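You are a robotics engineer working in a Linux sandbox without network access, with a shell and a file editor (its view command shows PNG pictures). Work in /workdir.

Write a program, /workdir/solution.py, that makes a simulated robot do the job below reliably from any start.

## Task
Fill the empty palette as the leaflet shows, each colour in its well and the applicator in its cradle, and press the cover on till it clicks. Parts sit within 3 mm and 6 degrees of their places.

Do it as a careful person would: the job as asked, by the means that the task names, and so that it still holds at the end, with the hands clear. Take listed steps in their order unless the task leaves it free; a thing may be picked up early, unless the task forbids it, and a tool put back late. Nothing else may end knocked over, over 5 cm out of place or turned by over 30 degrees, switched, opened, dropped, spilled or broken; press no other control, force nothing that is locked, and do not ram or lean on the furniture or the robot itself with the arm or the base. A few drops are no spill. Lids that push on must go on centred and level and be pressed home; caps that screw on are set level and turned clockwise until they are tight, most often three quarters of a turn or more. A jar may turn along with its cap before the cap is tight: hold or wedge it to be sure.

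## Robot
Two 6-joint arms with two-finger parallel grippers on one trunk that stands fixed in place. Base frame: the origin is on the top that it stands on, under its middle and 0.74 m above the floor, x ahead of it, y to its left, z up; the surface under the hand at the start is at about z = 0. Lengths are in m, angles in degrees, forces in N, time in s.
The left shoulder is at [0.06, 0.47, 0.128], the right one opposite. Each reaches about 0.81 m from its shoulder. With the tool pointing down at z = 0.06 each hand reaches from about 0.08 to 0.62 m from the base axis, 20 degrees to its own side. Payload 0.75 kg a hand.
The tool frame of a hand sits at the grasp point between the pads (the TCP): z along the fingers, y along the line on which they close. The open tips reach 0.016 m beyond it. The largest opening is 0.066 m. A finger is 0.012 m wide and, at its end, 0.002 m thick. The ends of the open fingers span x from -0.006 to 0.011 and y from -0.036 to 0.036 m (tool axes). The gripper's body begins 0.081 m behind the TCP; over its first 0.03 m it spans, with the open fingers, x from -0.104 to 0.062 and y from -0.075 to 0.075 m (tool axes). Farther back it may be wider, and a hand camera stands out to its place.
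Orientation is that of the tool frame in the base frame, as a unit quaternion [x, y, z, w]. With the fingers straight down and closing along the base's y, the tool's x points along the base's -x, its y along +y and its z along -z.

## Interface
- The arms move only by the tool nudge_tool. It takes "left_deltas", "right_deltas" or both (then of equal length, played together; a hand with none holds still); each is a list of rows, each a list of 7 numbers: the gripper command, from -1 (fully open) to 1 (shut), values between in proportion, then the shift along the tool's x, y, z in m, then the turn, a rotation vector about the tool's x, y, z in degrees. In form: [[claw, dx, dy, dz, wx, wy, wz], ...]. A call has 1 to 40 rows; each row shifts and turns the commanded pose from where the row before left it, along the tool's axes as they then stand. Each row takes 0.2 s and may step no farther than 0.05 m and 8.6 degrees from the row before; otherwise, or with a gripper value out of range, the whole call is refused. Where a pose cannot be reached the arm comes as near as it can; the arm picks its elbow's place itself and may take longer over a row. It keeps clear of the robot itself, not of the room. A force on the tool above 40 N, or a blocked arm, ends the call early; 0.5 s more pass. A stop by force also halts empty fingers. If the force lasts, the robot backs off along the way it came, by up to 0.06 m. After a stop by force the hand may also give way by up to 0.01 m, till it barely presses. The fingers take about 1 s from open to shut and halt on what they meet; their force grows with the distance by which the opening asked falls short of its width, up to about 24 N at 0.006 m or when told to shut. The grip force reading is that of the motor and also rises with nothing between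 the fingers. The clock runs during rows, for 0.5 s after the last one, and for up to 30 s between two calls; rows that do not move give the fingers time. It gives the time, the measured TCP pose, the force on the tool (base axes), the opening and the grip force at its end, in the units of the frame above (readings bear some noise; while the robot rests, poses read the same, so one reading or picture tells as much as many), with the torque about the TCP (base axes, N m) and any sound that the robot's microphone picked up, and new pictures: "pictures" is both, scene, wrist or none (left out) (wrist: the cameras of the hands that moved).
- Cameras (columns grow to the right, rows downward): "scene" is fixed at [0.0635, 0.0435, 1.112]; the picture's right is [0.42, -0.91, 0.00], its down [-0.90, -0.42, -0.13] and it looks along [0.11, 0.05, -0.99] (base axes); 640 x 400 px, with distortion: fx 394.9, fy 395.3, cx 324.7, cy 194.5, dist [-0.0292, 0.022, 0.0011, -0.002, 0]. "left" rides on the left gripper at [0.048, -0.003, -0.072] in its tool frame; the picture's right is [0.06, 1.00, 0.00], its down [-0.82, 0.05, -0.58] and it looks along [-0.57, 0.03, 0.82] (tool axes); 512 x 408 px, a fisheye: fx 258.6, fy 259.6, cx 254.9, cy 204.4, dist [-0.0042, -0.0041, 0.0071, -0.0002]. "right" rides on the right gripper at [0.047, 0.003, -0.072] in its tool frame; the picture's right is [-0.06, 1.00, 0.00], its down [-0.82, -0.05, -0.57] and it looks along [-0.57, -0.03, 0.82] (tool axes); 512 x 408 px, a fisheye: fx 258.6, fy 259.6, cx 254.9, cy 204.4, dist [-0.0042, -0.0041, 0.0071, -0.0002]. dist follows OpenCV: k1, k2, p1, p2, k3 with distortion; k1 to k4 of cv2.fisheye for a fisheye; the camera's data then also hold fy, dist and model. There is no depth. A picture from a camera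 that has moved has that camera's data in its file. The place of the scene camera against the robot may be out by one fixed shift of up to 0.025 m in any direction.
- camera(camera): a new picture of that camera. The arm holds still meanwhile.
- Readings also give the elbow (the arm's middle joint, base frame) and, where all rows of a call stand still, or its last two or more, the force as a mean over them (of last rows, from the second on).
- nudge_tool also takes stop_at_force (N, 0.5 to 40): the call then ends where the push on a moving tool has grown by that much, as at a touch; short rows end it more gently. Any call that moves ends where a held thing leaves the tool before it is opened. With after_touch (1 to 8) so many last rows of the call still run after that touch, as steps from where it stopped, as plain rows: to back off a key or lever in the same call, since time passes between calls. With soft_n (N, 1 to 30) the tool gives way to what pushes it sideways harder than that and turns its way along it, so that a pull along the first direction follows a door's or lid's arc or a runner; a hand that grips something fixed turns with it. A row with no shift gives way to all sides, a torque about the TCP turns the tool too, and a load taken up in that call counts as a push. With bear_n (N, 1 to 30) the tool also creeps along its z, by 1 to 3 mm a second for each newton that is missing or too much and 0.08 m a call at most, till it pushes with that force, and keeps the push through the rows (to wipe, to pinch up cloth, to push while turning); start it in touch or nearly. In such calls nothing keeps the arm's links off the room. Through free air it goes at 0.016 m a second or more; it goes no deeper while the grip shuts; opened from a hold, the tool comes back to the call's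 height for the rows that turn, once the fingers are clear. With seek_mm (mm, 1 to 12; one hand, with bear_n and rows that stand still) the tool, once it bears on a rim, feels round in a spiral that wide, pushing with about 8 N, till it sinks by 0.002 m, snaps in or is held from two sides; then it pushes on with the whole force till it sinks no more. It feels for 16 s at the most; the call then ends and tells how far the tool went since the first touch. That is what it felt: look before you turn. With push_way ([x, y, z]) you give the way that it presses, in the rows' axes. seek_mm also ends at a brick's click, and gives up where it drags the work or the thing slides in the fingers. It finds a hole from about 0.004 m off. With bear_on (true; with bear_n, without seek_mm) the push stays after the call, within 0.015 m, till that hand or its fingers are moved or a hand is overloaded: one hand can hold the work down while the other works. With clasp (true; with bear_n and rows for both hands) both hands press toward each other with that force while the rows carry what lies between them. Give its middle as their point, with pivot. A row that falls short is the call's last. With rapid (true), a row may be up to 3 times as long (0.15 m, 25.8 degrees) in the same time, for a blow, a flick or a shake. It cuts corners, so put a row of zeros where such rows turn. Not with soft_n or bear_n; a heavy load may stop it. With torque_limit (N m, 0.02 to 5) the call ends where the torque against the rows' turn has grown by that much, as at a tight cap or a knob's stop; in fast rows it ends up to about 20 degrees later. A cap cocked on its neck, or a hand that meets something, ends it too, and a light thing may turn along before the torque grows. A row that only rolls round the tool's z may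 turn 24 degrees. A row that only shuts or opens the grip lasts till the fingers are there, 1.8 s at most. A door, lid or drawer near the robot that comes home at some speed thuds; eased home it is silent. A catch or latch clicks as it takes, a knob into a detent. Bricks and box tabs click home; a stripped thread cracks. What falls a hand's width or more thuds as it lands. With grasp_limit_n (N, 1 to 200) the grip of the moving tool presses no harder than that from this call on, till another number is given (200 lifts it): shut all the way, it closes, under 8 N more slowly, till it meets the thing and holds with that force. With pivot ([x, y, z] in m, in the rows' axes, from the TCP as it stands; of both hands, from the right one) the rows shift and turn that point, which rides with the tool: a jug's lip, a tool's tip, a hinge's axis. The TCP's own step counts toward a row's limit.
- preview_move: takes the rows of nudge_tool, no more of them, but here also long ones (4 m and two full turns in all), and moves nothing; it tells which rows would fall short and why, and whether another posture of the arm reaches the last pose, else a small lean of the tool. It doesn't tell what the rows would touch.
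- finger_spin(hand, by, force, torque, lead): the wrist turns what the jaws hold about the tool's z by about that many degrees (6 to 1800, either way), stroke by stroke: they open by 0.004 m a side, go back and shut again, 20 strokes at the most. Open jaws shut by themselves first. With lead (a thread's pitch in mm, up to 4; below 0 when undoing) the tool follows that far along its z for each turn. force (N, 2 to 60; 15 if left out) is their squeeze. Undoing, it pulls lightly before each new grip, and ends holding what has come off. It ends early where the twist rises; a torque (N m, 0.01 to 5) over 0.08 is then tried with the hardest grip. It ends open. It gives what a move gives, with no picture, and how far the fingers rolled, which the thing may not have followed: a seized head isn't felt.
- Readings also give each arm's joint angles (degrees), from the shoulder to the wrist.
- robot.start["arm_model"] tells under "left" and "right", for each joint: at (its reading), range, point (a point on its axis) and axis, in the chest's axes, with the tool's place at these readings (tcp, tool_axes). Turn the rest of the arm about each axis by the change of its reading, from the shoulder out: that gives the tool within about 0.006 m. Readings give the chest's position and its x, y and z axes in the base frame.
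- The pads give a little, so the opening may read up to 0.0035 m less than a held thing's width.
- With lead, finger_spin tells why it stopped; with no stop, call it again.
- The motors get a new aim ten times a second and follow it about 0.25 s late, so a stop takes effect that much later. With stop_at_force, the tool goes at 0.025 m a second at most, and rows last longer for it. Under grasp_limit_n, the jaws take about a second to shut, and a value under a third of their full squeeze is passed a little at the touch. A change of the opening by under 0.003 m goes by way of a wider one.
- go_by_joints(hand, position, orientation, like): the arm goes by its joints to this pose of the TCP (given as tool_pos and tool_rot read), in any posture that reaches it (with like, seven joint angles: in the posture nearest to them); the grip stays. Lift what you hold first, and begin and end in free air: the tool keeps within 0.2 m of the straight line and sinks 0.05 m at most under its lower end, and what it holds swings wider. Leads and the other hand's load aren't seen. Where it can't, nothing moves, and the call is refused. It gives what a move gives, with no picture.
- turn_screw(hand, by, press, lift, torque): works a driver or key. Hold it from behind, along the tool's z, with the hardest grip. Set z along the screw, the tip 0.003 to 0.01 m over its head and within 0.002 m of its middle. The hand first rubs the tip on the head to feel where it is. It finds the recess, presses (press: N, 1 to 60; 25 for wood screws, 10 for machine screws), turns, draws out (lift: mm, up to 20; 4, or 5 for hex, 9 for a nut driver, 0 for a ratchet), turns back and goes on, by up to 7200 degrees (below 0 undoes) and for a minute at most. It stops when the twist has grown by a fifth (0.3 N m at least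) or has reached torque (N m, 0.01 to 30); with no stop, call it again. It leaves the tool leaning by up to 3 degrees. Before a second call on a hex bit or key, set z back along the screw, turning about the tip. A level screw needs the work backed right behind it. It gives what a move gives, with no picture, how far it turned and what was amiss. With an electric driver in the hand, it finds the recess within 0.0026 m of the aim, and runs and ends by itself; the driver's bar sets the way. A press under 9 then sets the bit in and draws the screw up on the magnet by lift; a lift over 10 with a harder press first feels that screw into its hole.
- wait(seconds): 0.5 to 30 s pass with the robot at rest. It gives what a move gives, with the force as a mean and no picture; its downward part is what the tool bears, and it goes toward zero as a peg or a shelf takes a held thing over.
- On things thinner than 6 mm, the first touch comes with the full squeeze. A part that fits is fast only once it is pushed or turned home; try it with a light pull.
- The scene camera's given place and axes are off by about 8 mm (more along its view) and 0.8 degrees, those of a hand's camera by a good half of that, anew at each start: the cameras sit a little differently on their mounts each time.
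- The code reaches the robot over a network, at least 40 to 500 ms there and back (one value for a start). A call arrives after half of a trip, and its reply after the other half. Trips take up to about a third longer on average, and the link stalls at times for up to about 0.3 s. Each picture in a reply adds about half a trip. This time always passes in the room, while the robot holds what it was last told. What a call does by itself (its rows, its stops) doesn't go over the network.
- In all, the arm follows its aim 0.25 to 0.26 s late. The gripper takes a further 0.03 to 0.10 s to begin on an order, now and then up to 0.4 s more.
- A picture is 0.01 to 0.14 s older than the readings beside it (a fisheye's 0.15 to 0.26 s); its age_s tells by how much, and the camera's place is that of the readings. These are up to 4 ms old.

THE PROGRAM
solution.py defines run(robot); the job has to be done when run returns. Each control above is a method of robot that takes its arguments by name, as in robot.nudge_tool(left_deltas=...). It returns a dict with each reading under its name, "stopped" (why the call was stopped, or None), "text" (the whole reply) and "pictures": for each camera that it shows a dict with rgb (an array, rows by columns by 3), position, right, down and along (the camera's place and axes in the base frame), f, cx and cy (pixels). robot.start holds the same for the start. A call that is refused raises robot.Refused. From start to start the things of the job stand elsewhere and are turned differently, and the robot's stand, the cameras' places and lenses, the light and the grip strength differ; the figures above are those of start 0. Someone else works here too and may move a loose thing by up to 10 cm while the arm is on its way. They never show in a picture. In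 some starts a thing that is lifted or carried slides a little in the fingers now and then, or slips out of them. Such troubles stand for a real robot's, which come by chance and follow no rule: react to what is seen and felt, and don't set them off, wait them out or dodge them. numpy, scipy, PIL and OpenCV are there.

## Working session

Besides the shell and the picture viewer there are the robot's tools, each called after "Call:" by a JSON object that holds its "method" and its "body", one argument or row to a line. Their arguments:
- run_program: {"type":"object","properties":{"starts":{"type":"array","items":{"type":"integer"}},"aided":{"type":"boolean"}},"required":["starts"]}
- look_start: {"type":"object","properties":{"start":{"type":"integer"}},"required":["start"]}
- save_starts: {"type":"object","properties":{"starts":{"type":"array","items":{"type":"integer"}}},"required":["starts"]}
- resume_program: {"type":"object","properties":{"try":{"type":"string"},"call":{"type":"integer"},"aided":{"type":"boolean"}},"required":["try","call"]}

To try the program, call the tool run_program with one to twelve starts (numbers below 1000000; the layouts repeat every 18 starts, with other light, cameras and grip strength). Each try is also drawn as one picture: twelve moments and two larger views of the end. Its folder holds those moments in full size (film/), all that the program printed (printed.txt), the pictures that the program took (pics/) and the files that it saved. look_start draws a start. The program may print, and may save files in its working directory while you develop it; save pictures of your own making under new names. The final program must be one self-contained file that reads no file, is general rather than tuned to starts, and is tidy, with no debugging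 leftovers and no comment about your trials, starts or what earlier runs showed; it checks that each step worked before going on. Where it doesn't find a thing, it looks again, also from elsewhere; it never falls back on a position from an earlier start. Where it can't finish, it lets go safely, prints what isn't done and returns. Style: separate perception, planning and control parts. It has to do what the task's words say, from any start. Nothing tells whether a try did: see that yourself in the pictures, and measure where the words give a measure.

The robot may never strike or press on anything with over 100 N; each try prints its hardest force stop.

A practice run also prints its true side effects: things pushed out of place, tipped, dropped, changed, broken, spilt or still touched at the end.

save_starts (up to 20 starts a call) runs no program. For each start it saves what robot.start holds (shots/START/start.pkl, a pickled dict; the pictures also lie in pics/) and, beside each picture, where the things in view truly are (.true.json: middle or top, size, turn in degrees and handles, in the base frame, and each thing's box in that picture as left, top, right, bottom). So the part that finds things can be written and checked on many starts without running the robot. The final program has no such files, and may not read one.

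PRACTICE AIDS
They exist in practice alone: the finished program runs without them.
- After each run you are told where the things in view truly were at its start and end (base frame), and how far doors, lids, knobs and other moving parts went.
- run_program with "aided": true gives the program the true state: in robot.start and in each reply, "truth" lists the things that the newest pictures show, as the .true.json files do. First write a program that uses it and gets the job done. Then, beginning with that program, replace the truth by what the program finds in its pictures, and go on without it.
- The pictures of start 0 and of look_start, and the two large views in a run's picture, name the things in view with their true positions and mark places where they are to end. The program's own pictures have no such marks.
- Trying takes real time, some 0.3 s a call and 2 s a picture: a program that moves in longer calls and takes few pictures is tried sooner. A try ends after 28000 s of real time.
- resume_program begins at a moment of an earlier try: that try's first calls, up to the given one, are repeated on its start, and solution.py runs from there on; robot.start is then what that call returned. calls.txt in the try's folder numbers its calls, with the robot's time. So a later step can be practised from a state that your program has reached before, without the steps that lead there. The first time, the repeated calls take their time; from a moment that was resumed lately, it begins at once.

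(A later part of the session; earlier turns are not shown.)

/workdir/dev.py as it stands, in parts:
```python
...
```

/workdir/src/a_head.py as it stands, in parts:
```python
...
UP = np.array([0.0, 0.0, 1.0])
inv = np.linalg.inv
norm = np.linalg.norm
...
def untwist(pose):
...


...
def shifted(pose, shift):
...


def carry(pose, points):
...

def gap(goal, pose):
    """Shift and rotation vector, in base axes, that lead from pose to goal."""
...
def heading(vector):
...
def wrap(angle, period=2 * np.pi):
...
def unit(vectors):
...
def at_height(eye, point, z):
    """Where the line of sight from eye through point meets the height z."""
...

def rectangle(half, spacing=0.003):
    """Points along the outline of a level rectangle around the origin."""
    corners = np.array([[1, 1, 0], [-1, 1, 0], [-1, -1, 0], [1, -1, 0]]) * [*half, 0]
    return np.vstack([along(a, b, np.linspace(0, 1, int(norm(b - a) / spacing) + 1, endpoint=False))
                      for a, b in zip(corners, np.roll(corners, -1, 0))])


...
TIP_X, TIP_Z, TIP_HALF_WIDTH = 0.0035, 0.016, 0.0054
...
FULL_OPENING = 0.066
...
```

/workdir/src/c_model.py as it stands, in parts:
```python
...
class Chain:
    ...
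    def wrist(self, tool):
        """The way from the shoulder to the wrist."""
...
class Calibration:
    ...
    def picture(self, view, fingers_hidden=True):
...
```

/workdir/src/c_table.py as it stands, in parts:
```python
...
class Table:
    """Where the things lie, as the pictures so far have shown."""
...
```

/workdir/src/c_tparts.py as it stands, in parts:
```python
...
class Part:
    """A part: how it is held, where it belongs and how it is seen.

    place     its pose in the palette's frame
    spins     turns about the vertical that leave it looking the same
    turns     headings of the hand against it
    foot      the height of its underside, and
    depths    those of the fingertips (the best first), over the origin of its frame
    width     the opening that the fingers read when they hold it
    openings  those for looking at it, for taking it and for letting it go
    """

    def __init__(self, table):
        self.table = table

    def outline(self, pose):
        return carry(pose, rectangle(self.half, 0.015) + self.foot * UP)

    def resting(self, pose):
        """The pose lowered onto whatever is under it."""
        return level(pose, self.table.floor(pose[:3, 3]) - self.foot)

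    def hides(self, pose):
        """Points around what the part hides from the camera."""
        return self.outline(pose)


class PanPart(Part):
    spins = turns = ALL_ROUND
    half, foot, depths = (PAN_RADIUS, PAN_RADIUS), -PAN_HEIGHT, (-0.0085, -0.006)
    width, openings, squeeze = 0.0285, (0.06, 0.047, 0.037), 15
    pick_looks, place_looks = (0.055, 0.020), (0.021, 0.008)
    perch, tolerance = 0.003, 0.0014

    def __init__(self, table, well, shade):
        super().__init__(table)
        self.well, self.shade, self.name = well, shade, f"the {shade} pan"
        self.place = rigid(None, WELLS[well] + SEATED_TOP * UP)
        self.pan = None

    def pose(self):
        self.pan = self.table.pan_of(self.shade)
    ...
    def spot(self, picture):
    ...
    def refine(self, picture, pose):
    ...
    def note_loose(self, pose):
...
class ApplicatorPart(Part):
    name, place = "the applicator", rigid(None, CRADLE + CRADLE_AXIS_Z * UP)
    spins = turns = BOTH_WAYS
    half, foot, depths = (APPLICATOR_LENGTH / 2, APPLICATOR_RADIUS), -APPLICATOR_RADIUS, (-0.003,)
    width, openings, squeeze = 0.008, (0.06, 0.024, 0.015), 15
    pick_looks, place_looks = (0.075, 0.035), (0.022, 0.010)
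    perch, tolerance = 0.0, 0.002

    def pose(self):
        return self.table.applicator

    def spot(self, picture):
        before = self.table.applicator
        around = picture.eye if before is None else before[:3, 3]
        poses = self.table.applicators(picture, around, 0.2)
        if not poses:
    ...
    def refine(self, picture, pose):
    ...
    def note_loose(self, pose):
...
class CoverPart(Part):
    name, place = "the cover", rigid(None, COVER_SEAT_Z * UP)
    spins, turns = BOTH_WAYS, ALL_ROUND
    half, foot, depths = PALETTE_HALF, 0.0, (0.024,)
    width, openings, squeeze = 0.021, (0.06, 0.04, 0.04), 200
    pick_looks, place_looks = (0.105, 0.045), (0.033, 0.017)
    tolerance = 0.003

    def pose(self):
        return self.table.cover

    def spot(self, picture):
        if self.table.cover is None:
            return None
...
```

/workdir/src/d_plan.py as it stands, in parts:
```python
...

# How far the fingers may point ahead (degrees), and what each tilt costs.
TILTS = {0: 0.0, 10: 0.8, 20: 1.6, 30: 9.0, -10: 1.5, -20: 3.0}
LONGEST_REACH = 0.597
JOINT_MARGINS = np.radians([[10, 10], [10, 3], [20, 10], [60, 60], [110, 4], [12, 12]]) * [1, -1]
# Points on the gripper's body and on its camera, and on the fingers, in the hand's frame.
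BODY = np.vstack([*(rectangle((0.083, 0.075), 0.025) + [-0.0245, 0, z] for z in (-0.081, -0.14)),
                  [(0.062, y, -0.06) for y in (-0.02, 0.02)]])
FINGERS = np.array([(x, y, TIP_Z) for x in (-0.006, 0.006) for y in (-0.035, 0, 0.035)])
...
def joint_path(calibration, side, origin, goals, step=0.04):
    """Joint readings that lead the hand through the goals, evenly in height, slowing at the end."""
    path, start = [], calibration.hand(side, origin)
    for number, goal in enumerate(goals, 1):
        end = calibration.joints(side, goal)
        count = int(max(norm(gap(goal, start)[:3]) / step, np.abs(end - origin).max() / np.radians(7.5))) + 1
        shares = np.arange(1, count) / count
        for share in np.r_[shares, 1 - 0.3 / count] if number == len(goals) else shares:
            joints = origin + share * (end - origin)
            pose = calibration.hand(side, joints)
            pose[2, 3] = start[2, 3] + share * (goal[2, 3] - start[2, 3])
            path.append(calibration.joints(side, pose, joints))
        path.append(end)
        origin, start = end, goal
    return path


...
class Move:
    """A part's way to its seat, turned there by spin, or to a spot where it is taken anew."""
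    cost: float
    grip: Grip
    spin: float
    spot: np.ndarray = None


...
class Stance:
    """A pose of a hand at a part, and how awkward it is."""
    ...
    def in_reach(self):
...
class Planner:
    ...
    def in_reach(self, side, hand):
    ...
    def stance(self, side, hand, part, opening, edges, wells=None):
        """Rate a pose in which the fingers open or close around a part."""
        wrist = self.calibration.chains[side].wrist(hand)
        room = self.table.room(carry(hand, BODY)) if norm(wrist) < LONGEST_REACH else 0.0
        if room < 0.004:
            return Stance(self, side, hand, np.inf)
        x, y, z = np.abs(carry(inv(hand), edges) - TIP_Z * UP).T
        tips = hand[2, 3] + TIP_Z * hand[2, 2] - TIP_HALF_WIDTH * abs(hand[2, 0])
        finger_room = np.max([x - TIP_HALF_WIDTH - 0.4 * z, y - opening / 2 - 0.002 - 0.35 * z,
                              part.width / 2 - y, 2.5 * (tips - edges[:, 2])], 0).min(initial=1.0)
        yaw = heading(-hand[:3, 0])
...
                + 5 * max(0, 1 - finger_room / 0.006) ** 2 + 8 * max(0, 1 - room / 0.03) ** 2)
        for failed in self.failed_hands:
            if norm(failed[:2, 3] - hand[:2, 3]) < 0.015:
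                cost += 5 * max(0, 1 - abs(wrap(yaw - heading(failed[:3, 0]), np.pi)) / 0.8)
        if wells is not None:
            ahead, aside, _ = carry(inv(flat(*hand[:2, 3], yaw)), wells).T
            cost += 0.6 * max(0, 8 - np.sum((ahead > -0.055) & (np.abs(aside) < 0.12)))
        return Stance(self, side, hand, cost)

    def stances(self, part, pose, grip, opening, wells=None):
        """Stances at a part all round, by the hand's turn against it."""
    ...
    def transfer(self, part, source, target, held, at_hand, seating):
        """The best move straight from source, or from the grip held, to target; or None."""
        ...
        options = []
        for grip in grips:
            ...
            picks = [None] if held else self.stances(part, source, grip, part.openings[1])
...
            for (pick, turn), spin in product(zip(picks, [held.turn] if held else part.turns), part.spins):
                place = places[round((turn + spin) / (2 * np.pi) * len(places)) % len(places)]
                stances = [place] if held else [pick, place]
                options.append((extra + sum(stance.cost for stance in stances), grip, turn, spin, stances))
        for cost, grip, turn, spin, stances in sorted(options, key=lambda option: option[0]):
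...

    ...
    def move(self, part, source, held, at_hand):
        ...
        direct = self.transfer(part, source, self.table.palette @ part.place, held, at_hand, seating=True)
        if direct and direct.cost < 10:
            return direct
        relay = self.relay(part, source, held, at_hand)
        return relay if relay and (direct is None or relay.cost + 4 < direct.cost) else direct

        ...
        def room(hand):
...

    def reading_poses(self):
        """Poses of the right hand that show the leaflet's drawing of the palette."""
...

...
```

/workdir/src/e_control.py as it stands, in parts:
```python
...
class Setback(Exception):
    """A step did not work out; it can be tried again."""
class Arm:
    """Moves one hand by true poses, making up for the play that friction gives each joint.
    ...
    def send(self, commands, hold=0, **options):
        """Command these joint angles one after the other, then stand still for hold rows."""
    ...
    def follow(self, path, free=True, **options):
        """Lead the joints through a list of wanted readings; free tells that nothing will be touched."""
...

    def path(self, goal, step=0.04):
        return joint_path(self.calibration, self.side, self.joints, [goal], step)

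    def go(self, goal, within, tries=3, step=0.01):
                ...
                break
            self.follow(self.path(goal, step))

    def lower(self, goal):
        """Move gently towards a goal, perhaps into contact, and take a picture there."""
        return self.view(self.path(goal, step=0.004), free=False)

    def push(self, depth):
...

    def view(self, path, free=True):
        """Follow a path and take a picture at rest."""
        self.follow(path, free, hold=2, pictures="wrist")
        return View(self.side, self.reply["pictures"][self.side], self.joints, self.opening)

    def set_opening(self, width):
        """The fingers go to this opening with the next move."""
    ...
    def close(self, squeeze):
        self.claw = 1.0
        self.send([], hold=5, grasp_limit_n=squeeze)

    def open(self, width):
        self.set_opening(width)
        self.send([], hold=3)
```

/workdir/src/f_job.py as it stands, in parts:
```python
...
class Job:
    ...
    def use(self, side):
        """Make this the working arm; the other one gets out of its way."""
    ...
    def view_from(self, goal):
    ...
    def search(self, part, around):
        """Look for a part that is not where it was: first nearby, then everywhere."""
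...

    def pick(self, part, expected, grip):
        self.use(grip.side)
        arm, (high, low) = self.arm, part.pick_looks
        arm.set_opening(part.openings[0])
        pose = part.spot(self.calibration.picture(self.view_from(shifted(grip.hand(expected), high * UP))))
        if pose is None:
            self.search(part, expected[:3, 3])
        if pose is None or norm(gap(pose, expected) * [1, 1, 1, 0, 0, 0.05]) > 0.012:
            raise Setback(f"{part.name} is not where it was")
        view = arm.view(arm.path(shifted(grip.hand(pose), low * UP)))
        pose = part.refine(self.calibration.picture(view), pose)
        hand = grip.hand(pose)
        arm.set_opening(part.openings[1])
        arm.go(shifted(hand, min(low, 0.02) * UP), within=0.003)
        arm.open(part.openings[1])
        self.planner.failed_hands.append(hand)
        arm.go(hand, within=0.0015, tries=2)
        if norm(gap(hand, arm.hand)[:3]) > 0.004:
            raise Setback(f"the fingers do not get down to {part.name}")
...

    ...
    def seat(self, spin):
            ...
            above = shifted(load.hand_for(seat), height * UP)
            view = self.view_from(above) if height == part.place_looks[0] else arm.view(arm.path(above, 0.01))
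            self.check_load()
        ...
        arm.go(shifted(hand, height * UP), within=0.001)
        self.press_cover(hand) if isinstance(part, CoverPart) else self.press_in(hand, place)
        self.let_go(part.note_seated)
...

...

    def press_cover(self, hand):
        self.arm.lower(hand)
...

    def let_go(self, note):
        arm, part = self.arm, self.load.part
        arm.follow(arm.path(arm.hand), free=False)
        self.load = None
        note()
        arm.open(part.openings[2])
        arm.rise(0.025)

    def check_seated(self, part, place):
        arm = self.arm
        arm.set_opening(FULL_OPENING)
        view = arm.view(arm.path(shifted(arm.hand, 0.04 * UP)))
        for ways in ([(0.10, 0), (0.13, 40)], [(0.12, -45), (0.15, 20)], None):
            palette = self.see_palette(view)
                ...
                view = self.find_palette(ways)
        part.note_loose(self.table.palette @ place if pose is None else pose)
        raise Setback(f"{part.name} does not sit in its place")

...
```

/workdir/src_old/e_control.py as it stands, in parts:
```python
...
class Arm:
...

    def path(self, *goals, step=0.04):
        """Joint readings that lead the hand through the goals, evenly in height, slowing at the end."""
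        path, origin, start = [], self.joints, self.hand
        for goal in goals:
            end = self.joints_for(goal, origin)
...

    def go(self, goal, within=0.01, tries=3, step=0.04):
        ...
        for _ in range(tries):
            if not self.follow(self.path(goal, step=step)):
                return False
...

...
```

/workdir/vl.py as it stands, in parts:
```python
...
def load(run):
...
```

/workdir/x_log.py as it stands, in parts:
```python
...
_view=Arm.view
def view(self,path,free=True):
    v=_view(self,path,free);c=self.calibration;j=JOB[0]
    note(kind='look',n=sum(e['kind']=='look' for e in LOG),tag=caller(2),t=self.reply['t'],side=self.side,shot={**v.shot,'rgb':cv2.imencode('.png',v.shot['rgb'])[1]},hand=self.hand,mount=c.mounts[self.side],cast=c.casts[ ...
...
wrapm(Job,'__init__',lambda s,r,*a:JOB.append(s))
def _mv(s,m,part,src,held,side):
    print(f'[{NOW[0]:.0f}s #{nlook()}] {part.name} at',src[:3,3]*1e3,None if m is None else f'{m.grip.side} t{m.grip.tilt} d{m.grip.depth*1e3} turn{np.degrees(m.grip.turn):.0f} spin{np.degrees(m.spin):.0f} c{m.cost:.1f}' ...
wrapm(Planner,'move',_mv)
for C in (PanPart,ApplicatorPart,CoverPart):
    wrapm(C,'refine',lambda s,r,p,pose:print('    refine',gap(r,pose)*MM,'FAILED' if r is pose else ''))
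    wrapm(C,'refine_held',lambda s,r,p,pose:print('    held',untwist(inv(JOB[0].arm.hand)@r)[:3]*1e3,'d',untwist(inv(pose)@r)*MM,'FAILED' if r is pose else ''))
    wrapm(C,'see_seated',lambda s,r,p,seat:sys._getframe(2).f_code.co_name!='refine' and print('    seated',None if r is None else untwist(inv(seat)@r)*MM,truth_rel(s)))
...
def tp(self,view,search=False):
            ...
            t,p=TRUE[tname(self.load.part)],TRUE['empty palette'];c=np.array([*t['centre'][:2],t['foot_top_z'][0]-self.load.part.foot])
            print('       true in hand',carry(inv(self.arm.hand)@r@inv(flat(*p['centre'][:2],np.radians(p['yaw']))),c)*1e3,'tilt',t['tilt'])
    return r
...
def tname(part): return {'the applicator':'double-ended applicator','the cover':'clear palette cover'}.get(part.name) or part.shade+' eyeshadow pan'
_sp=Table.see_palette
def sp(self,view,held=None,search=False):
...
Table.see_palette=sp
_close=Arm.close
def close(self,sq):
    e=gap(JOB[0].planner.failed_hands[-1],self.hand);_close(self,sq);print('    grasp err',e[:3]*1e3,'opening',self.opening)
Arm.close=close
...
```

```bash
cd /workdir && cat > j2.py <<'E'
from vl import *
np.set_printoptions(precision=1)
L=load(sys.argv[1]);name=sys.argv[2]+' eyeshadow pan';a,b=map(float,sys.argv[3:5])
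for e in L:
    if e['kind']=='send' and a<=e['reply']['t']<=b:
        r=e['reply'];t=[t for t in r.get('truth') or [] if t['name']==name];H=e['hand'];tip=carry(H,[0,0,TIP_Z])
        print(f"{r['t']:.1f} {e['side'][0]} {e['tag'][:26]:26s} tip",tip*1e3,'op',r[e['side']+'_opening'],'F',r[e['side']+'_wrist_force'],*( (np.array(t[0]['centre'])*1e3,t[0]['foot_top_z'],t[0]['tilt']) if t else ()))
E
python j2.py 013 teal 520 553; echo; python j2.py 013 cream 72 96
```

```text
521.0 l go<set_down<install        tip [181.5  40.4  12.3] op 0.0287 F [-0.5, -1.5, 0.5] [184.  42.  18.] [0.011, 0.024] 1
522.8 l view<view<lower            tip [181.5  40.5   1. ] op 0.0287 F [0.2, 0.2, 5.6] [184.  42.   7.] [0.0, 0.013] 1
523.9 l let_go<set_down<install    tip [181.6  40.2   1. ] op 0.0287 F [-0.9, 0.1, 4.7] [184.  42.   7.] [0.0, 0.013] 1
525.3 l open<let_go<set_down       tip [181.5  40.6  -0.6] op 0.0367 F [0.4, 1.6, 4.5] [184.  42.   7.] [0.0, 0.013] 0
526.7 l rise<let_go<set_down       tip [180.7  39.8  24.6] op 0.0367 F [-0.5, 0.4, -2.4] [184.  42.   7.] [0.0, 0.013] 0
530.4 l park<use<pick              tip [297.8 398.6 221.7] op 0.0367 F [2.4, -1.0, 1.8] [184.  42.   7.] [0.0, 0.013] 0
534.3 r view<view<pick             tip [185.3  36.1  48.3] op 0.0607 F [-1.4, -4.4, -0.1] [184.  42.   7.] [0.0, 0.013] 0
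535.9 r view<view<pick             tip [182.7  40.4  24.3] op 0.0607 F [-0.6, 1.2, 1.3] [184.  42.   7.] [0.0, 0.013] 0
537.5 r open<pick<install          tip [181.7  38.5  20.3] op 0.0465 F [-0.3, -0.5, 0.8] [184.  42.   7.] [0.0, 0.013] 0
538.8 r go<pick<install            tip [180.7  41.5   3.5] op 0.0465 F [0.4, 0.4, 0.3] [184.  42.   7.] [0.0, 0.013] 0
541.6 r close<close<pick           tip [178.9  40.8  -0.1] op 0.0289 F [1.2, 2.2, 3.1] [183.  42.   7.] [0.0, 0.013] 0
542.8 r rise<pick<install          tip [178.7  39.4  19.2] op 0.0289 F [1.3, -0.4, -2.4] [182.  41.  26.] [0.02, 0.033] 0
545.8 r view<view<seat             tip [ 353.3 -134.4   32. ] op 0.0289 F [0.2, -0.8, 1.3] [ 358. -134.   38.] [0.032, 0.045] 0
547.6 r view<view<seat             tip [ 351.9 -138.1   15.6] op 0.0289 F [0.6, 0.3, 2.1] [ 356. -137.   22.] [0.015, 0.028] 0
548.8 r go<seat<install            tip [ 352.3 -138.5   14.5] op 0.0289 F [-0.6, 0.0, 1.9] [ 357. -138.   21.] [0.014, 0.027] 0
550.6 r view<view<lower            tip [ 352.9 -137.8   12. ] op 0.0289 F [-3.7, -2.7, 14.5] [ 358. -137.   18.] [0.012, 0.025] 0
552.3 r rise<recover<<module>      tip [ 354.4 -136.1   50.4] op 0.0289 F [0.4, -0.2, -1.9] [ 359. -136.   57.] [0.05, 0.063] 0

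74.8 r view<view<pick             tip [157.3   2.3  51.5] op 0.06 F [-0.9, -5.6, -0.6] [162.   4.   7.] [0.0, 0.013] 0
76.3 r view<view<pick             tip [160.8   2.3  23.5] op 0.06 F [-0.1, -0.3, 1.7] [162.   4.   7.] [0.0, 0.013] 0
77.8 r open<pick<install          tip [161.7   1.9  22.7] op 0.0469 F [0.2, 0.3, 0.4] [162.   4.   7.] [0.0, 0.013] 0
79.0 r go<pick<install            tip [158.2   3.6   4.9] op 0.0469 F [-0.2, 0.4, 1.2] [162.   4.   7.] [0.0, 0.013] 0
81.8 r close<close<pick           tip [157.6   0.5   0.9] op 0.0284 F [-0.5, -1.8, 1.1] [162.   5.   7.] [0.0, 0.013] 0
83.0 r rise<pick<install          tip [156.9   0.9  23.3] op 0.0284 F [0.3, -0.4, -2.3] [161.   5.  29.] [0.022, 0.035] 0
89.0 r view<view<seat             tip [394.9   3.2  31.5] op 0.0284 F [1.1, 1.2, 1.7] [401.   1.  36.] [0.029, 0.043] 1
90.8 r view<view<seat             tip [390.    2.9  13. ] op 0.0284 F [5.1, 8.2, -0.2] [396.   1.  18.] [0.012, 0.025] 0
92.0 r go<seat<install            tip [392.5   4.1  18. ] op 0.0284 F [0.2, 0.9, -2.1] [398.   2.  24.] [0.017, 0.03] 1
93.0 r go<seat<install            tip [393.4   3.3  17.7] op 0.0284 F [-0.3, -0.2, 0.3] [399.   2.  23.] [0.016, 0.03] 1
94.0 r go<seat<install            tip [391.4   0.4  12.8] op 0.0284 F [5.1, 7.8, 0.1] [397.  -1.  18.] [0.011, 0.024] 0
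95.6 r view<view<lower            tip [392.2   1.4  12.3] op 0.0284 F [1.1, 3.4, 10.4] [398.   0.  18.] [0.011, 0.025] 1
```

```bash
cd /workdir && cat > j3.py <<'E'
from vl import *
np.set_printoptions(precision=2,sign=' ',floatmode='fixed')
L=[e for e in load(sys.argv[1]) if e['kind']=='send'];a,b=map(float,sys.argv[2:4]);P={};D=np.degrees
for e in L:
    p=P.get(e['side']);P[e['side']]=e;r=e['reply']
    if p and a<=r['t']<=b:
        print(f"{r['t']:.1f} {e['side'][0]} {e['tag'][:12]:12s} dcmd",D(e['cmd']-p['cmd']),'dq',D(e['q']-p['q']),'q-cmd',D(e['q']-e['cmd']),'play',D(e['play'])[:3])
E
python j3.py 013 74 96; echo; python j3.py 013 534 551
```

```text
74.8 r view<view<pi dcmd [ 40.34  29.25 -36.12  40.03  36.54 -60.00] dq [ 40.00  28.67 -34.78  39.22  35.89 -59.23] q-cmd [-0.15  0.27  0.90 -1.09  0.10  0.40] play [ 0.30  0.70  0.55]
76.3 r view<view<pi dcmd [-0.92  1.45  4.03  0.15 -5.56  0.00] dq [-0.53  1.44  3.14  0.30 -5.38 -0.11] q-cmd [ 0.25  0.26  0.01 -0.94  0.28  0.29] play [ 0.30  0.70  0.55]
77.8 r open<pick<in dcmd [ 0.00  0.00  0.00  0.00  0.00  0.00] dq [-0.08  0.08  0.04 -0.08 -0.04 -0.01] q-cmd [ 0.16  0.33  0.05 -1.01  0.24  0.28] play [ 0.30  0.70  0.55]
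79.0 r go<pick<inst dcmd [ 0.88  1.46  1.37  0.09 -2.90  0.00] dq [ 0.50  1.51  1.00 -0.13 -2.58  0.15] q-cmd [-0.22  0.38 -0.32 -1.24  0.56  0.43] play [ 0.30  0.70  0.55]
81.8 r close<close< dcmd [ 0.00  0.00  0.00  0.00  0.00  0.00] dq [-0.00  0.09  0.69  0.01 -0.30  0.05] q-cmd [-0.22  0.47  0.37 -1.22  0.26  0.49] play [ 0.27  0.70  0.55]
83.0 r rise<pick<in dcmd [ 0.00 -3.06 -1.91  0.00  3.28  0.00] dq [ 0.01 -1.77 -1.51  0.19  3.23  0.03] q-cmd [-0.21  1.76  0.77 -1.03  0.21  0.52] play [ 0.27  0.70  0.55]
89.0 r view<view<se dcmd [-24.69  24.38 -42.55   1.02  19.74  81.67] dq [-24.42  23.62 -45.37   1.31  20.82  80.76] q-cmd [ 0.06  1.00 -2.05 -0.74  1.29 -0.39] play [ 0.27  0.69  0.54]
90.8 r view<view<se dcmd [ 0.88 -1.78  3.39 -0.56 -2.78  0.00] dq [ 0.51 -0.25  3.90 -0.30 -3.15  0.10] q-cmd [-0.31  2.53 -1.54 -0.49  0.92 -0.29] play [ 0.27  0.69  0.54]
92.0 r go<seat<inst dcmd [-0.65 -0.16 -1.37  0.00  0.43  0.00] dq [-0.10 -0.39 -0.23 -0.12 -0.17  0.04] q-cmd [ 0.25  2.30 -0.40 -0.61  0.32 -0.25] play [ 0.22  0.73  0.54]
93.0 r go<seat<inst dcmd [-0.08  1.69 -0.09  0.00  0.14  0.00] dq [-0.10  0.54 -0.98 -0.07  0.81  0.00] q-cmd [ 0.23  1.15 -1.30 -0.68  0.98 -0.25] play [ 0.25  0.73  0.56]
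94.0 r go<seat<inst dcmd [ 0.00 -1.61  1.93  0.00 -0.45  0.00] dq [-0.01 -0.05  1.02  0.00 -0.13 -0.00] q-cmd [ 0.22  2.72 -2.20 -0.68  1.31 -0.25] play [ 0.25  0.65  0.56]
95.6 r view<view<lo dcmd [ 0.00  1.48  1.38  0.00 -2.08  0.00] dq [-0.00 -1.62  3.23  0.01 -3.02  0.20] q-cmd [ 0.22 -0.38 -0.36 -0.67  0.37 -0.06] play [ 0.25  0.72  0.53]

534.3 r view<view<pi dcmd [ 60.19  61.37 -49.83   0.12  -9.76 -15.64] dq [ 59.29  61.41 -49.12  -0.51  -9.00 -15.51] q-cmd [-0.22  0.28  0.44 -0.94  0.38  0.32] play [ 0.19  0.67  0.51]
535.9 r view<view<pi dcmd [ 0.55  0.82  4.08  0.00 -5.75  0.91] dq [ 0.39  0.87  3.06 -0.00 -5.25  0.01] q-cmd [-0.39  0.33 -0.58 -0.94  0.89 -0.58] play [ 0.19  0.67  0.51]
537.5 r open<pick<in dcmd [ 0.00  0.00  0.00  0.00  0.00  0.00] dq [ 0.01  0.02  0.74  0.09 -0.47  0.42] q-cmd [-0.38  0.35  0.16 -0.85  0.42 -0.16] play [ 0.19  0.67  0.51]
538.8 r go<pick<inst dcmd [ 0.19  1.11  1.86  0.00 -3.26  0.00] dq [ 0.19  1.21  1.10  0.00 -2.88  0.08] q-cmd [-0.38  0.45 -0.60 -0.85  0.79 -0.07] play [ 0.19  0.67  0.51]
541.6 r close<close< dcmd [ 0.00  0.00  0.00  0.00  0.00  0.00] dq [ 0.20 -0.02  0.74 -0.10 -0.74  0.30] q-cmd [-0.18  0.43  0.15 -0.95  0.05  0.22] play [ 0.19  0.67  0.51]
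542.8 r rise<pick<in dcmd [ 0.00 -2.81 -1.98  0.00  2.71  0.00] dq [-0.01 -1.69 -0.73 -0.01  2.32  0.00] q-cmd [-0.18  1.56  1.40 -0.96 -0.34  0.23] play [ 0.19  0.67  0.51]
545.8 r view<view<se dcmd [-28.37 -14.71  27.81   0.00 -10.75   2.36] dq [-28.01 -16.20  25.81   0.22  -9.99   2.36] q-cmd [ 0.17  0.06 -0.60 -0.74  0.42  0.22] play [ 0.19  0.61  0.75]
547.6 r view<view<se dcmd [-0.16  1.24  1.58 -0.04 -2.43 -0.87] dq [-0.17  1.09  1.69 -0.03 -2.30 -0.55] q-cmd [ 0.16 -0.08 -0.49 -0.74  0.54  0.54] play [ 0.19  0.61  0.75]
548.8 r go<seat<inst dcmd [-0.08  0.00  0.00  0.00 -0.15  0.00] dq [-0.11  0.10  0.04  0.01 -0.11 -0.11] q-cmd [ 0.14  0.01 -0.46 -0.72  0.58  0.43] play [ 0.19  0.61  0.75]
550.6 r view<view<lo dcmd [ 0.00  1.03  0.75  0.00 -1.84  0.00] dq [-0.00  0.12  0.33  0.01 -0.86 -0.00] q-cmd [ 0.13 -0.89 -0.87 -0.71  1.57  0.43] play [ 0.19  0.61  0.75]
```

```bash
cd /workdir && python - <<'E'
def sub(f,a,b,n=1):
    s=open(f).read();assert a in s,(f,a);open(f,'w').write(s.replace(a,b,n))
def cut(f,a,b,new):
    s=open(f).read();i=s.index(a);j=s.index(b,i) if b else len(s);open(f,'w').write(s[:i]+new+s[j:])
sub('src/a_head.py','def rectangle(','''def triangulate(first_eye, first, eye, point):
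    """The place on the line of sight to point that also lies on an earlier one, near point's height."""
    apart, higher = (at_height(eye, point, z) - at_height(first_eye, first, z) for z in point[2] + np.array([0, 1]))
    slope = higher - apart
    return at_height(eye, point, point[2] - slope @ apart / (slope @ slope + 0.04))


def rectangle(''')
f='src/d_plan.py'
cut(f,'# How far the fingers may point ahead','JOINT_MARGINS','TILTS = (-20, -10, 0, 10, 20, 30)\nLONGEST_REACH = 0.594\n')
sub(f,'''evenly in height, slowing at the end."""''','''evenly in height, easing into each."""''')
sub(f,'''    for number, goal in enumerate(goals, 1):''','''    for goal in goals:''')
sub(f,'''        shares = np.arange(1, count) / count
        for share in np.r_[shares, 1 - 0.3 / count] if number == len(goals) else shares:
''','''        easing = [0.5, 0.22, 0.07] if count > 1 else [0.3]
        for share in np.r_[np.arange(1, count), count - np.array(easing)] / count:
''')
sub(f,'''    cost: float

    @cached_property''','''    cost: float
    roll: float = 0.0

    @cached_property''')
sub(f,'''        cost = (0.6 * abs(wrap(yaw - heading(wrist))) + 30 * max(0, norm(wrist) - 0.56)
''','''        roll = wrap(yaw - heading(wrist))
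        cost = (0.3 * abs(roll) + 2.5 * max(0, (norm(wrist) - 0.54) / 0.05) ** 2
''')
sub(f,'''np.sum((ahead > -0.055) & (np.abs(aside) < 0.12)))
        return Stance(self, side, hand, cost)''','''np.sum((ahead > -0.055) & (ahead < 0.14) & (np.abs(aside) < 0.12)))
        return Stance(self, side, hand, cost, roll)''')
sub(f,'''            extra = TILTS[grip.tilt] + 1.0 * (grip.side != at_hand) + 2.0 * (grip.depth != part.depths[0])
''','''            extra = 1.0 * (grip.side != at_hand) + 2.0 * (grip.depth != part.depths[0]) + 6.0 * (grip.tilt > 20)
            extra += 0.12 * abs(grip.tilt - part.tilt) if seating else 0.03 * abs(grip.tilt)
''')
sub(f,'''                options.append((extra + sum(stance.cost for stance in stances), grip, turn, spin, stances))''','''                cost = extra + sum(stance.cost for stance in stances) + 0.25 * abs(stances[0].roll - place.roll)
                options.append((cost, grip, turn, spin, stances))''')
sub(f,'direct.cost < 10:','direct.cost < 7:')
sub(f,'relay.cost + 4 < direct.cost','relay.cost + 1.5 < direct.cost')
sub(f,'''    def reading_poses(self):''','''    def stepped_back(self, side, hand, height):
        """A pose above and, as far as there is room, behind hand: it shows the same spot at a slant."""
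        behind = unit(hand[:3, 0] * [1, 1, 0])
        for back in (0.09, 0.07, 0.05, 0.03):
            pose = shifted(hand, back * behind + height * UP)
            if (norm(self.calibration.chains[side].wrist(pose)) < LONGEST_REACH
                    and self.table.room(carry(pose, np.vstack([BODY, FINGERS]))) > 0.012 and self.in_reach(side, pose)):
                return pose
        return shifted(hand, height * UP)

    def reading_poses(self):''')
f='src/c_tparts.py'
sub(f,"    width, openings, squeeze = 0.0285, (0.06, 0.047, 0.037), 15\n","    width, openings, squeeze, tilt = 0.0285, (0.047, 0.037), 200, -20\n")
sub(f,"0.008, (0.06, 0.024, 0.015), 15\n","0.008, (0.024, 0.015), 15, -10\n")
sub(f,"    width, openings, squeeze = 0.008","    width, openings, squeeze, tilt = 0.008")
sub(f,"    width, openings, squeeze = 0.021, (0.06, 0.04, 0.04), 200\n","    width, openings, squeeze, tilt = 0.021, (0.04, 0.04), 200, 0\n")
sub(f,"    perch, tolerance = 0.003, 0.0014\n","    tolerance = 0.0013\n")
sub(f,"    perch, tolerance = 0.0, 0.002\n","    tolerance = 0.002\n")
sub(f,"those for looking at it, for taking it and for letting it go\n","those for taking it and for letting it go\n    tilt      the hand's tilt (degrees) at which it is seated most surely\n")
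sub(f,"(0.055, 0.020), (0.021, 0.008)","(0.055, 0.022), (0.021, 0.009)")
sub(f,"(0.075, 0.035), (0.022, 0.010)","(0.060, 0.025), (0.022, 0.010)")
s=open('src/d_plan.py').read().replace('openings[1]','openings[0]').replace('openings[2]','openings[1]');open('src/d_plan.py','w').write(s)
f='src/e_control.py'
sub(f,'''        """Move gently towards a goal, perhaps into contact, and take a picture there."""
        return self.view(self.path(goal, step=0.004), free=False)
''','''        """Move gently towards a goal, perhaps into contact."""
        self.follow(self.path(goal, step=0.005), free=False, hold=1)

    def steady(self):
        """Take the strain off the joints, or they creep when the fingers shake the arm."""
        self.send([self.joints - self.sag])
        self.way = np.zeros(6)
''')
sub(f,'def view(self, path, free=True):','def view(self, path):');sub(f,'self.follow(path, free, hold=2, pictures="wrist")','self.follow(path, hold=1, pictures="wrist")')
sub(f,'''        self.claw = 1.0
''','''        self.steady()
        self.claw = 1.0
''')
sub(f,'''        self.set_opening(width)
        self.send([], hold=3)''','''        self.steady()
        self.set_opening(width)
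        self.send([], hold=2)''')
sub(f,'self.send([], hold=5, grasp','self.send([], hold=3, grasp')
f='src/f_job.py'
cut(f,'    def pick(self','        self.planner.failed_hands.append(hand)','''    def pick(self, part, expected, grip):
        self.use(grip.side)
        arm, (high, low) = self.arm, part.pick_looks
        arm.set_opening(FULL_OPENING)
        first = self.calibration.picture(self.view_from(self.planner.stepped_back(arm.side, grip.hand(expected), high)))
        sighted = part.spot(first)
        if sighted is None:
            self.search(part, expected[:3, 3])
        if sighted is None or norm(gap(sighted, expected) * [1, 1, 1, 0, 0, 0.05]) > 0.015:
            raise Setback(f"{part.name} is not where it was")
        sighted = part.refine(first, sighted)
        arm.set_opening(part.openings[0])
        above = [shifted(grip.hand(sighted), height * UP) for height in ((high + low) / 2, low)]
        second = self.calibration.picture(arm.view(arm.path(*above)))
        pose = part.refine(second, sighted).copy()
        pose[:3, 3] = triangulate(first.eye, sighted[:3, 3], second.eye, pose[:3, 3])
        hand = grip.hand(pose)
''')
cut(f,'        self.press_cover(hand) if','    def press_cover(','''        self.press_cover(hand) if isinstance(part, CoverPart) else self.press_in(hand)
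        self.let_go(part.note_seated)
        self.check_seated(part, place, hand)

    def press_in(self, hand):
        self.arm.lower(shifted(hand, -0.002 * UP))
        if self.arm.hand[2, 3] > hand[2, 3] + 0.006:
            raise Setback(f"{self.load.part.name} does not go in")

''')
sub(f,"        arm.follow(arm.path(arm.hand), free=False)\n","")
s=open(f).read().replace('openings[2]','openings[1]');open(f,'w').write(s)
sub(f,'''    def check_seated(self, part, place):
        arm = self.arm
        arm.set_opening(FULL_OPENING)
        view = arm.view(arm.path(shifted(arm.hand, 0.04 * UP)))
''','''    def check_seated(self, part, place, hand):
        self.arm.set_opening(FULL_OPENING)
        view = self.view_from(self.planner.stepped_back(self.arm.side, hand, part.pick_looks[0]))
''')
sub(f,'''        part.note_loose(self.table.palette @ place if''','''        self.planner.failed_hands.append(hand)
        part.note_loose(self.table.palette @ place if''')
sub(f,"arm.path(above, 0.01)","arm.path(above, step=0.01)")
f='src/e_control.py'
sub(f,'''    def path(self, goal, step=0.04):
        return joint_path(self.calibration, self.side, self.joints, [goal], step)''','''    def path(self, *goals, step=0.04):
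        return joint_path(self.calibration, self.side, self.joints, goals, step)''')
sub(f,'self.path(goal, step))','self.path(goal, step=step))')
f='x_log.py'
sub(f,"def view(self,path,free=True):\n    v=_view(self,path,free)","def view(self,path):\n    v=_view(self,path)")
cut(f,'_sp=Table.see_palette','_close=Arm.close','''_tri=triangulate
def triangulate(e1,p1,e2,p2):
    r=_tri(e1,p1,e2,p2);sl=lambda e,p:norm((p-e)[:2])/(e-p)[2];print(f'    tri dz {(r-p2)[2]*1e3:.1f} slopes {sl(e1,p1):.2f} {sl(e2,p2):.2f}');return r
''')
sub(f,"print('    refine',gap(r,pose)*MM,'FAILED' if r is pose else ''))","r is pose and print('    refine FAILED'))")
sub(f,"_close(self,sq);print('    grasp err',e[:3]*1e3,","h=self.hand;_close(self,sq);print('    grasp err',e[:3]*1e3,'crept',gap(self.hand,h)[:3]*1e3,")
sub(f,"print('    held',untwist(inv(JOB[0].arm.hand)@r)[:3]*1e3,'d',untwist(inv(pose)@r)*MM,'FAILED' if r is pose else ''))","print('    held',untwist(inv(JOB[0].arm.hand)@r)[:3]*1e3,'d',f'{norm(gap(r,pose)[:3])*1e3:.1f}','FAILED' if r is pose else '',end=' '))")
sub(f,"print('       true in hand',","print(' true',")
sub(f,"def _mv(s,m,part,src,held,side):\n    print(f'[","def _mv(s,m,part,src,held,side):\n    print(f'\\n[")
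E
python build.py x_log.py && python -c "import solution" && (python i2.py 0 2 | cut -c1-900)
```

```text
010_start100 5s crea:l t-20 c2.2 10/22 | yell:l t-20 c1.9 33/34 | oran:l t-20 c5.7 42/18 | red:l t0 c1.8 27/17 >[0.2  0.02] | red:r t-20 c1.8 15/14 | pink:l t-20 c2.0 12/16 | purp:l t-20 c1.6 13/15 | blue:r t-20 c1.4 11/13 | teal:l t0 c2.9 22/18 >[0.18 0.04] | teal:r t-20 c1.8 11/14 | gree:l t-20 c2.1 18/15 | brow:l t-20 c1.2 17/21 | grey:l t-20 c2.1 16/24 | blac:l t-20 c3.3 49/29 >[0.2  0.02] | blac:r t-20 c1.7 11/12 | appl:r t-10 c0.3 13/15 | cove:r t0 c0.3 13/12
010_start101 4s crea:l t-20 c2.2 16/16 | yell:l t-20 c1.8 26/21 | oran:l t-20 c4.3 24/29 | red:l t20 c2.6 35/17 >[0.2  0.02] | red:r t-20 c1.8 15/14 | pink:l t-20 c2.3 15/16 | purp:l t-20 c1.5 14/17 | blue:l t-20 c2.9 16/23 | teal:l t0 c1.8 27/17 >[0.18 0.04] | teal:r t-20 c1.8 18/14 | gree:l t-20 c2.6 25/16 | brow:l t-20 c1.2 16/21 | grey:l t-20 c2.1 24/23 | blac:r t-20 c4.3 30/19 | appl:r t-10 c0.5 16/14 | cove:r t0 c0.4 14/13
```

Call:
{"method": "run_program", "body": {
  "starts": [1],
  "aided": true
}}

```text
start 1: the program ran to its end; ended at 781 s after 367 calls; force stops 0; side effects: none; picture: runs/014_start1/film.png
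truly, at the start (base frame, m): empty palette middle [0.345, -0.068, 0.009], turned -90.0 degrees; cream eyeshadow pan middle [0.162, 0.004, 0.007], turned -140.0 degrees; yellow eyeshadow pan middle [0.376, 0.108, 0.011], turned 46.0 degrees; orange eyeshadow pan middle [0.241, 0.399, 0.007], turned -114.0 degrees; red eyeshadow pan middle [0.355, 0.386, 0.007], turned -5.0 degrees; pink eyeshadow pan middle [0.256, 0.248, 0.011], turned -180.0 degrees; purple eyeshadow pan middle [0.251, 0.119, 0.011], turned 145.0 degrees; blue eyeshadow pan middle [0.058, 0.177, 0.007], turned 65.0 degrees; teal eyeshadow pan middle [0.312, 0.291, 0.011], turned 176.0 degrees; green eyeshadow pan middle [0.157, 0.361, 0.007], turned -143.0 degrees; brown eyeshadow pan middle [0.167, 0.163, 0.007], turned 180.0 degrees; grey eyeshadow pan middle [0.441, 0.173, 0.011], turned 47.0 degrees; black eyeshadow pan middle [0.516, 0.365, 0.007], turned 52.0 degrees; double-ended applicator middle [0.111, -0.231, 0.005], turned 61.0 degrees; clear palette cover middle [0.385, -0.369, 0.024], turned -94.0 degrees; palette cover tray middle [0.357, -0.368, 0.005], turned -94.0 degrees
truly, at the end (base frame, m): empty palette middle [0.344, -0.068, 0.009], turned -91.0 degrees; cream eyeshadow pan middle [0.398, 0.0, 0.014], turned 114.0 degrees; yellow eyeshadow pan middle [0.397, -0.046, 0.014], turned 136.0 degrees; orange eyeshadow pan middle [0.397, -0.091, 0.014], turned 6.0 degrees; red eyeshadow pan middle [0.396, -0.138, 0.014], turned -5.0 degrees; pink eyeshadow pan middle [0.356, 0.001, 0.014], turned 165.0 degrees; purple eyeshadow pan middle [0.355, -0.045, 0.014], turned 114.0 degrees; blue eyeshadow pan middle [0.355, -0.091, 0.014], turned 5.0 degrees; teal eyeshadow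 pan middle [0.354, -0.138, 0.014], turned -140.0 degrees; green eyeshadow pan middle [0.314, 0.001, 0.014], turned -68.0 degrees; brown eyeshadow pan middle [0.314, -0.045, 0.014], turned 74.0 degrees; grey eyeshadow pan middle [0.313, -0.091, 0.014], turned -14.0 degrees; black eyeshadow pan middle [0.313, -0.136, 0.014], turned 5.0 degrees; double-ended applicator middle [0.28, -0.067, 0.017], turned 90.0 degrees; clear palette cover middle [0.344, -0.068, 0.025], turned -90.0 degrees; palette cover tray middle [0.357, -0.368, 0.005], turned -94.0 degrees
   0.5] [0.012, 0.021] tilt 0
    seated [-2.4  0.1  0.   0.5  0.3  0.4] TRUE [-2.   0.5] [0.012, 0.021] tilt 0
Setback: the applicator does not sit in its place

[630s #101] the applicator at [278.3 -63.8  17.8] right t-10 d-3.0 turn180 spin0 c20.8 
    tri dz 3.4 slopes 0.81 0.27
    grasp err [-0.3 -0.5  0.2] crept [-0.5 -0.4 -0.4] opening 0.0084
    held [ 2.5  0.  13.7] d 2.0   true [ 0.3 -1.4 16.6] tilt 1
    held [ 2.5  0.  13.7] d 0.0   true [ 0.5 -1.1 17.4] tilt 1
    hover [ 0.2 -0.2 10.9] pressed [-0.8  0.2  4.2  0.4 -0.3  0.5] [-0.2, -0.2, 8.0]
    seated [-3.1 -0.6 -0.   0.2 -0.   0.4] TRUE [-1.   0.5] [0.012, 0.021] tilt 0
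    seated [-2.  -0.6  0.  -0.2  0.1  0.7] TRUE [-1.   0.5] [0.012, 0.021] tilt 0
    seated [-0.9  0.1  0.   0.4  0.2  0.5] TRUE [-1.   0.5] [0.012, 0.021] tilt 0

[664s #108] the cover at [ 382.7 -370.7    4. ] right t0 d24.0 turn315 spin180 c0.3 
    tri dz 1.3 slopes 0.64 0.32
    grasp err [-0.2  0.4 -0.9] crept [0.3 0.2 0.4] opening 0.0209
    held [-5.1 -5.3 44.8] d 8.1   true [-1.9 -0.6 46.7] tilt 1
    held [-3.5  1.9 45.1] d 7.4   true [ 0.1  0.2 48.7] tilt 3
    hover [-1.3 -1.2 16.2] pressed [ 1.2  0.7  1.3  1.4 -0.6 -0.5] [-6.1, -5.9, 25.0]
Setback: the cover does not click

[697s #112] the cover at [345.  -67.6  19.3] right t0 d24.0 turn315 spin180 c0.1 held
    held [-3.5 -7.4 49.4] d 10.2   true [-2.1 -0.5 45.3] tilt 1
    held [-9.2 -3.  49.5] d 7.2   true [-2.1 -0.2 43.4] tilt 0
    hover [ 0.2 -1.5 15.6] pressed [-0.2  1.6 -4.4  0.8 -0.7  0.2] [-2.5, -3.8, 21.3]
Setback: the cover does not click

[715s #114] the cover at [341.7 -64.1  16. ] right t0 d24.0 turn315 spin180 c0.1 held
    held [ -5.8 -12.1  51.4] d 9.9   true [-2.8 -0.1 46.5] tilt 2
    held [-10.3  -7.   50.7] d 6.9   true [-2.8 -0.4 45.2] tilt 1
    hover [-0.3  0.5 16.3] pressed [ 0.1  0.8 -6.7  0.8 -0.8  0.1] [-1.6, -5.5, 21.0]
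Setback: the cover does not click
    held [ -8.3 -12.   50.4] d 5.4  
[744s #117] the cover at [ 120.6 -180.4    0. ] right t0 d24.0 turn285 spin180 c0.6 
    tri dz -0.1 slopes 0.60 0.33
    grasp err [ 0.3 -0.1 -0. ] crept [1.2 0.4 0.5] opening 0.0207
    held [-3.1  0.2 41.1] d 3.2   true [-0.7 -0.4 42.9] tilt 1
    held [-3.3  0.2 41.1] d 0.3   true [ 1.2 -1.3 47.4] tilt 3
    770.4 ['heard: snap']
    hover [-1.1 -1.1 16.5] pressed [ 3.1  2.4 -1.3  0.6 -1.  -0. ] [-1.3, -2.2, 14.7]
    seated [ 0.2  2.4  5.5 -2.   0.1  0. ] TRUE [-0.  0.] [0.005, 0.045] tilt 0
END t 781.2 cpu 32.297603997 looks 122 sends 366
```

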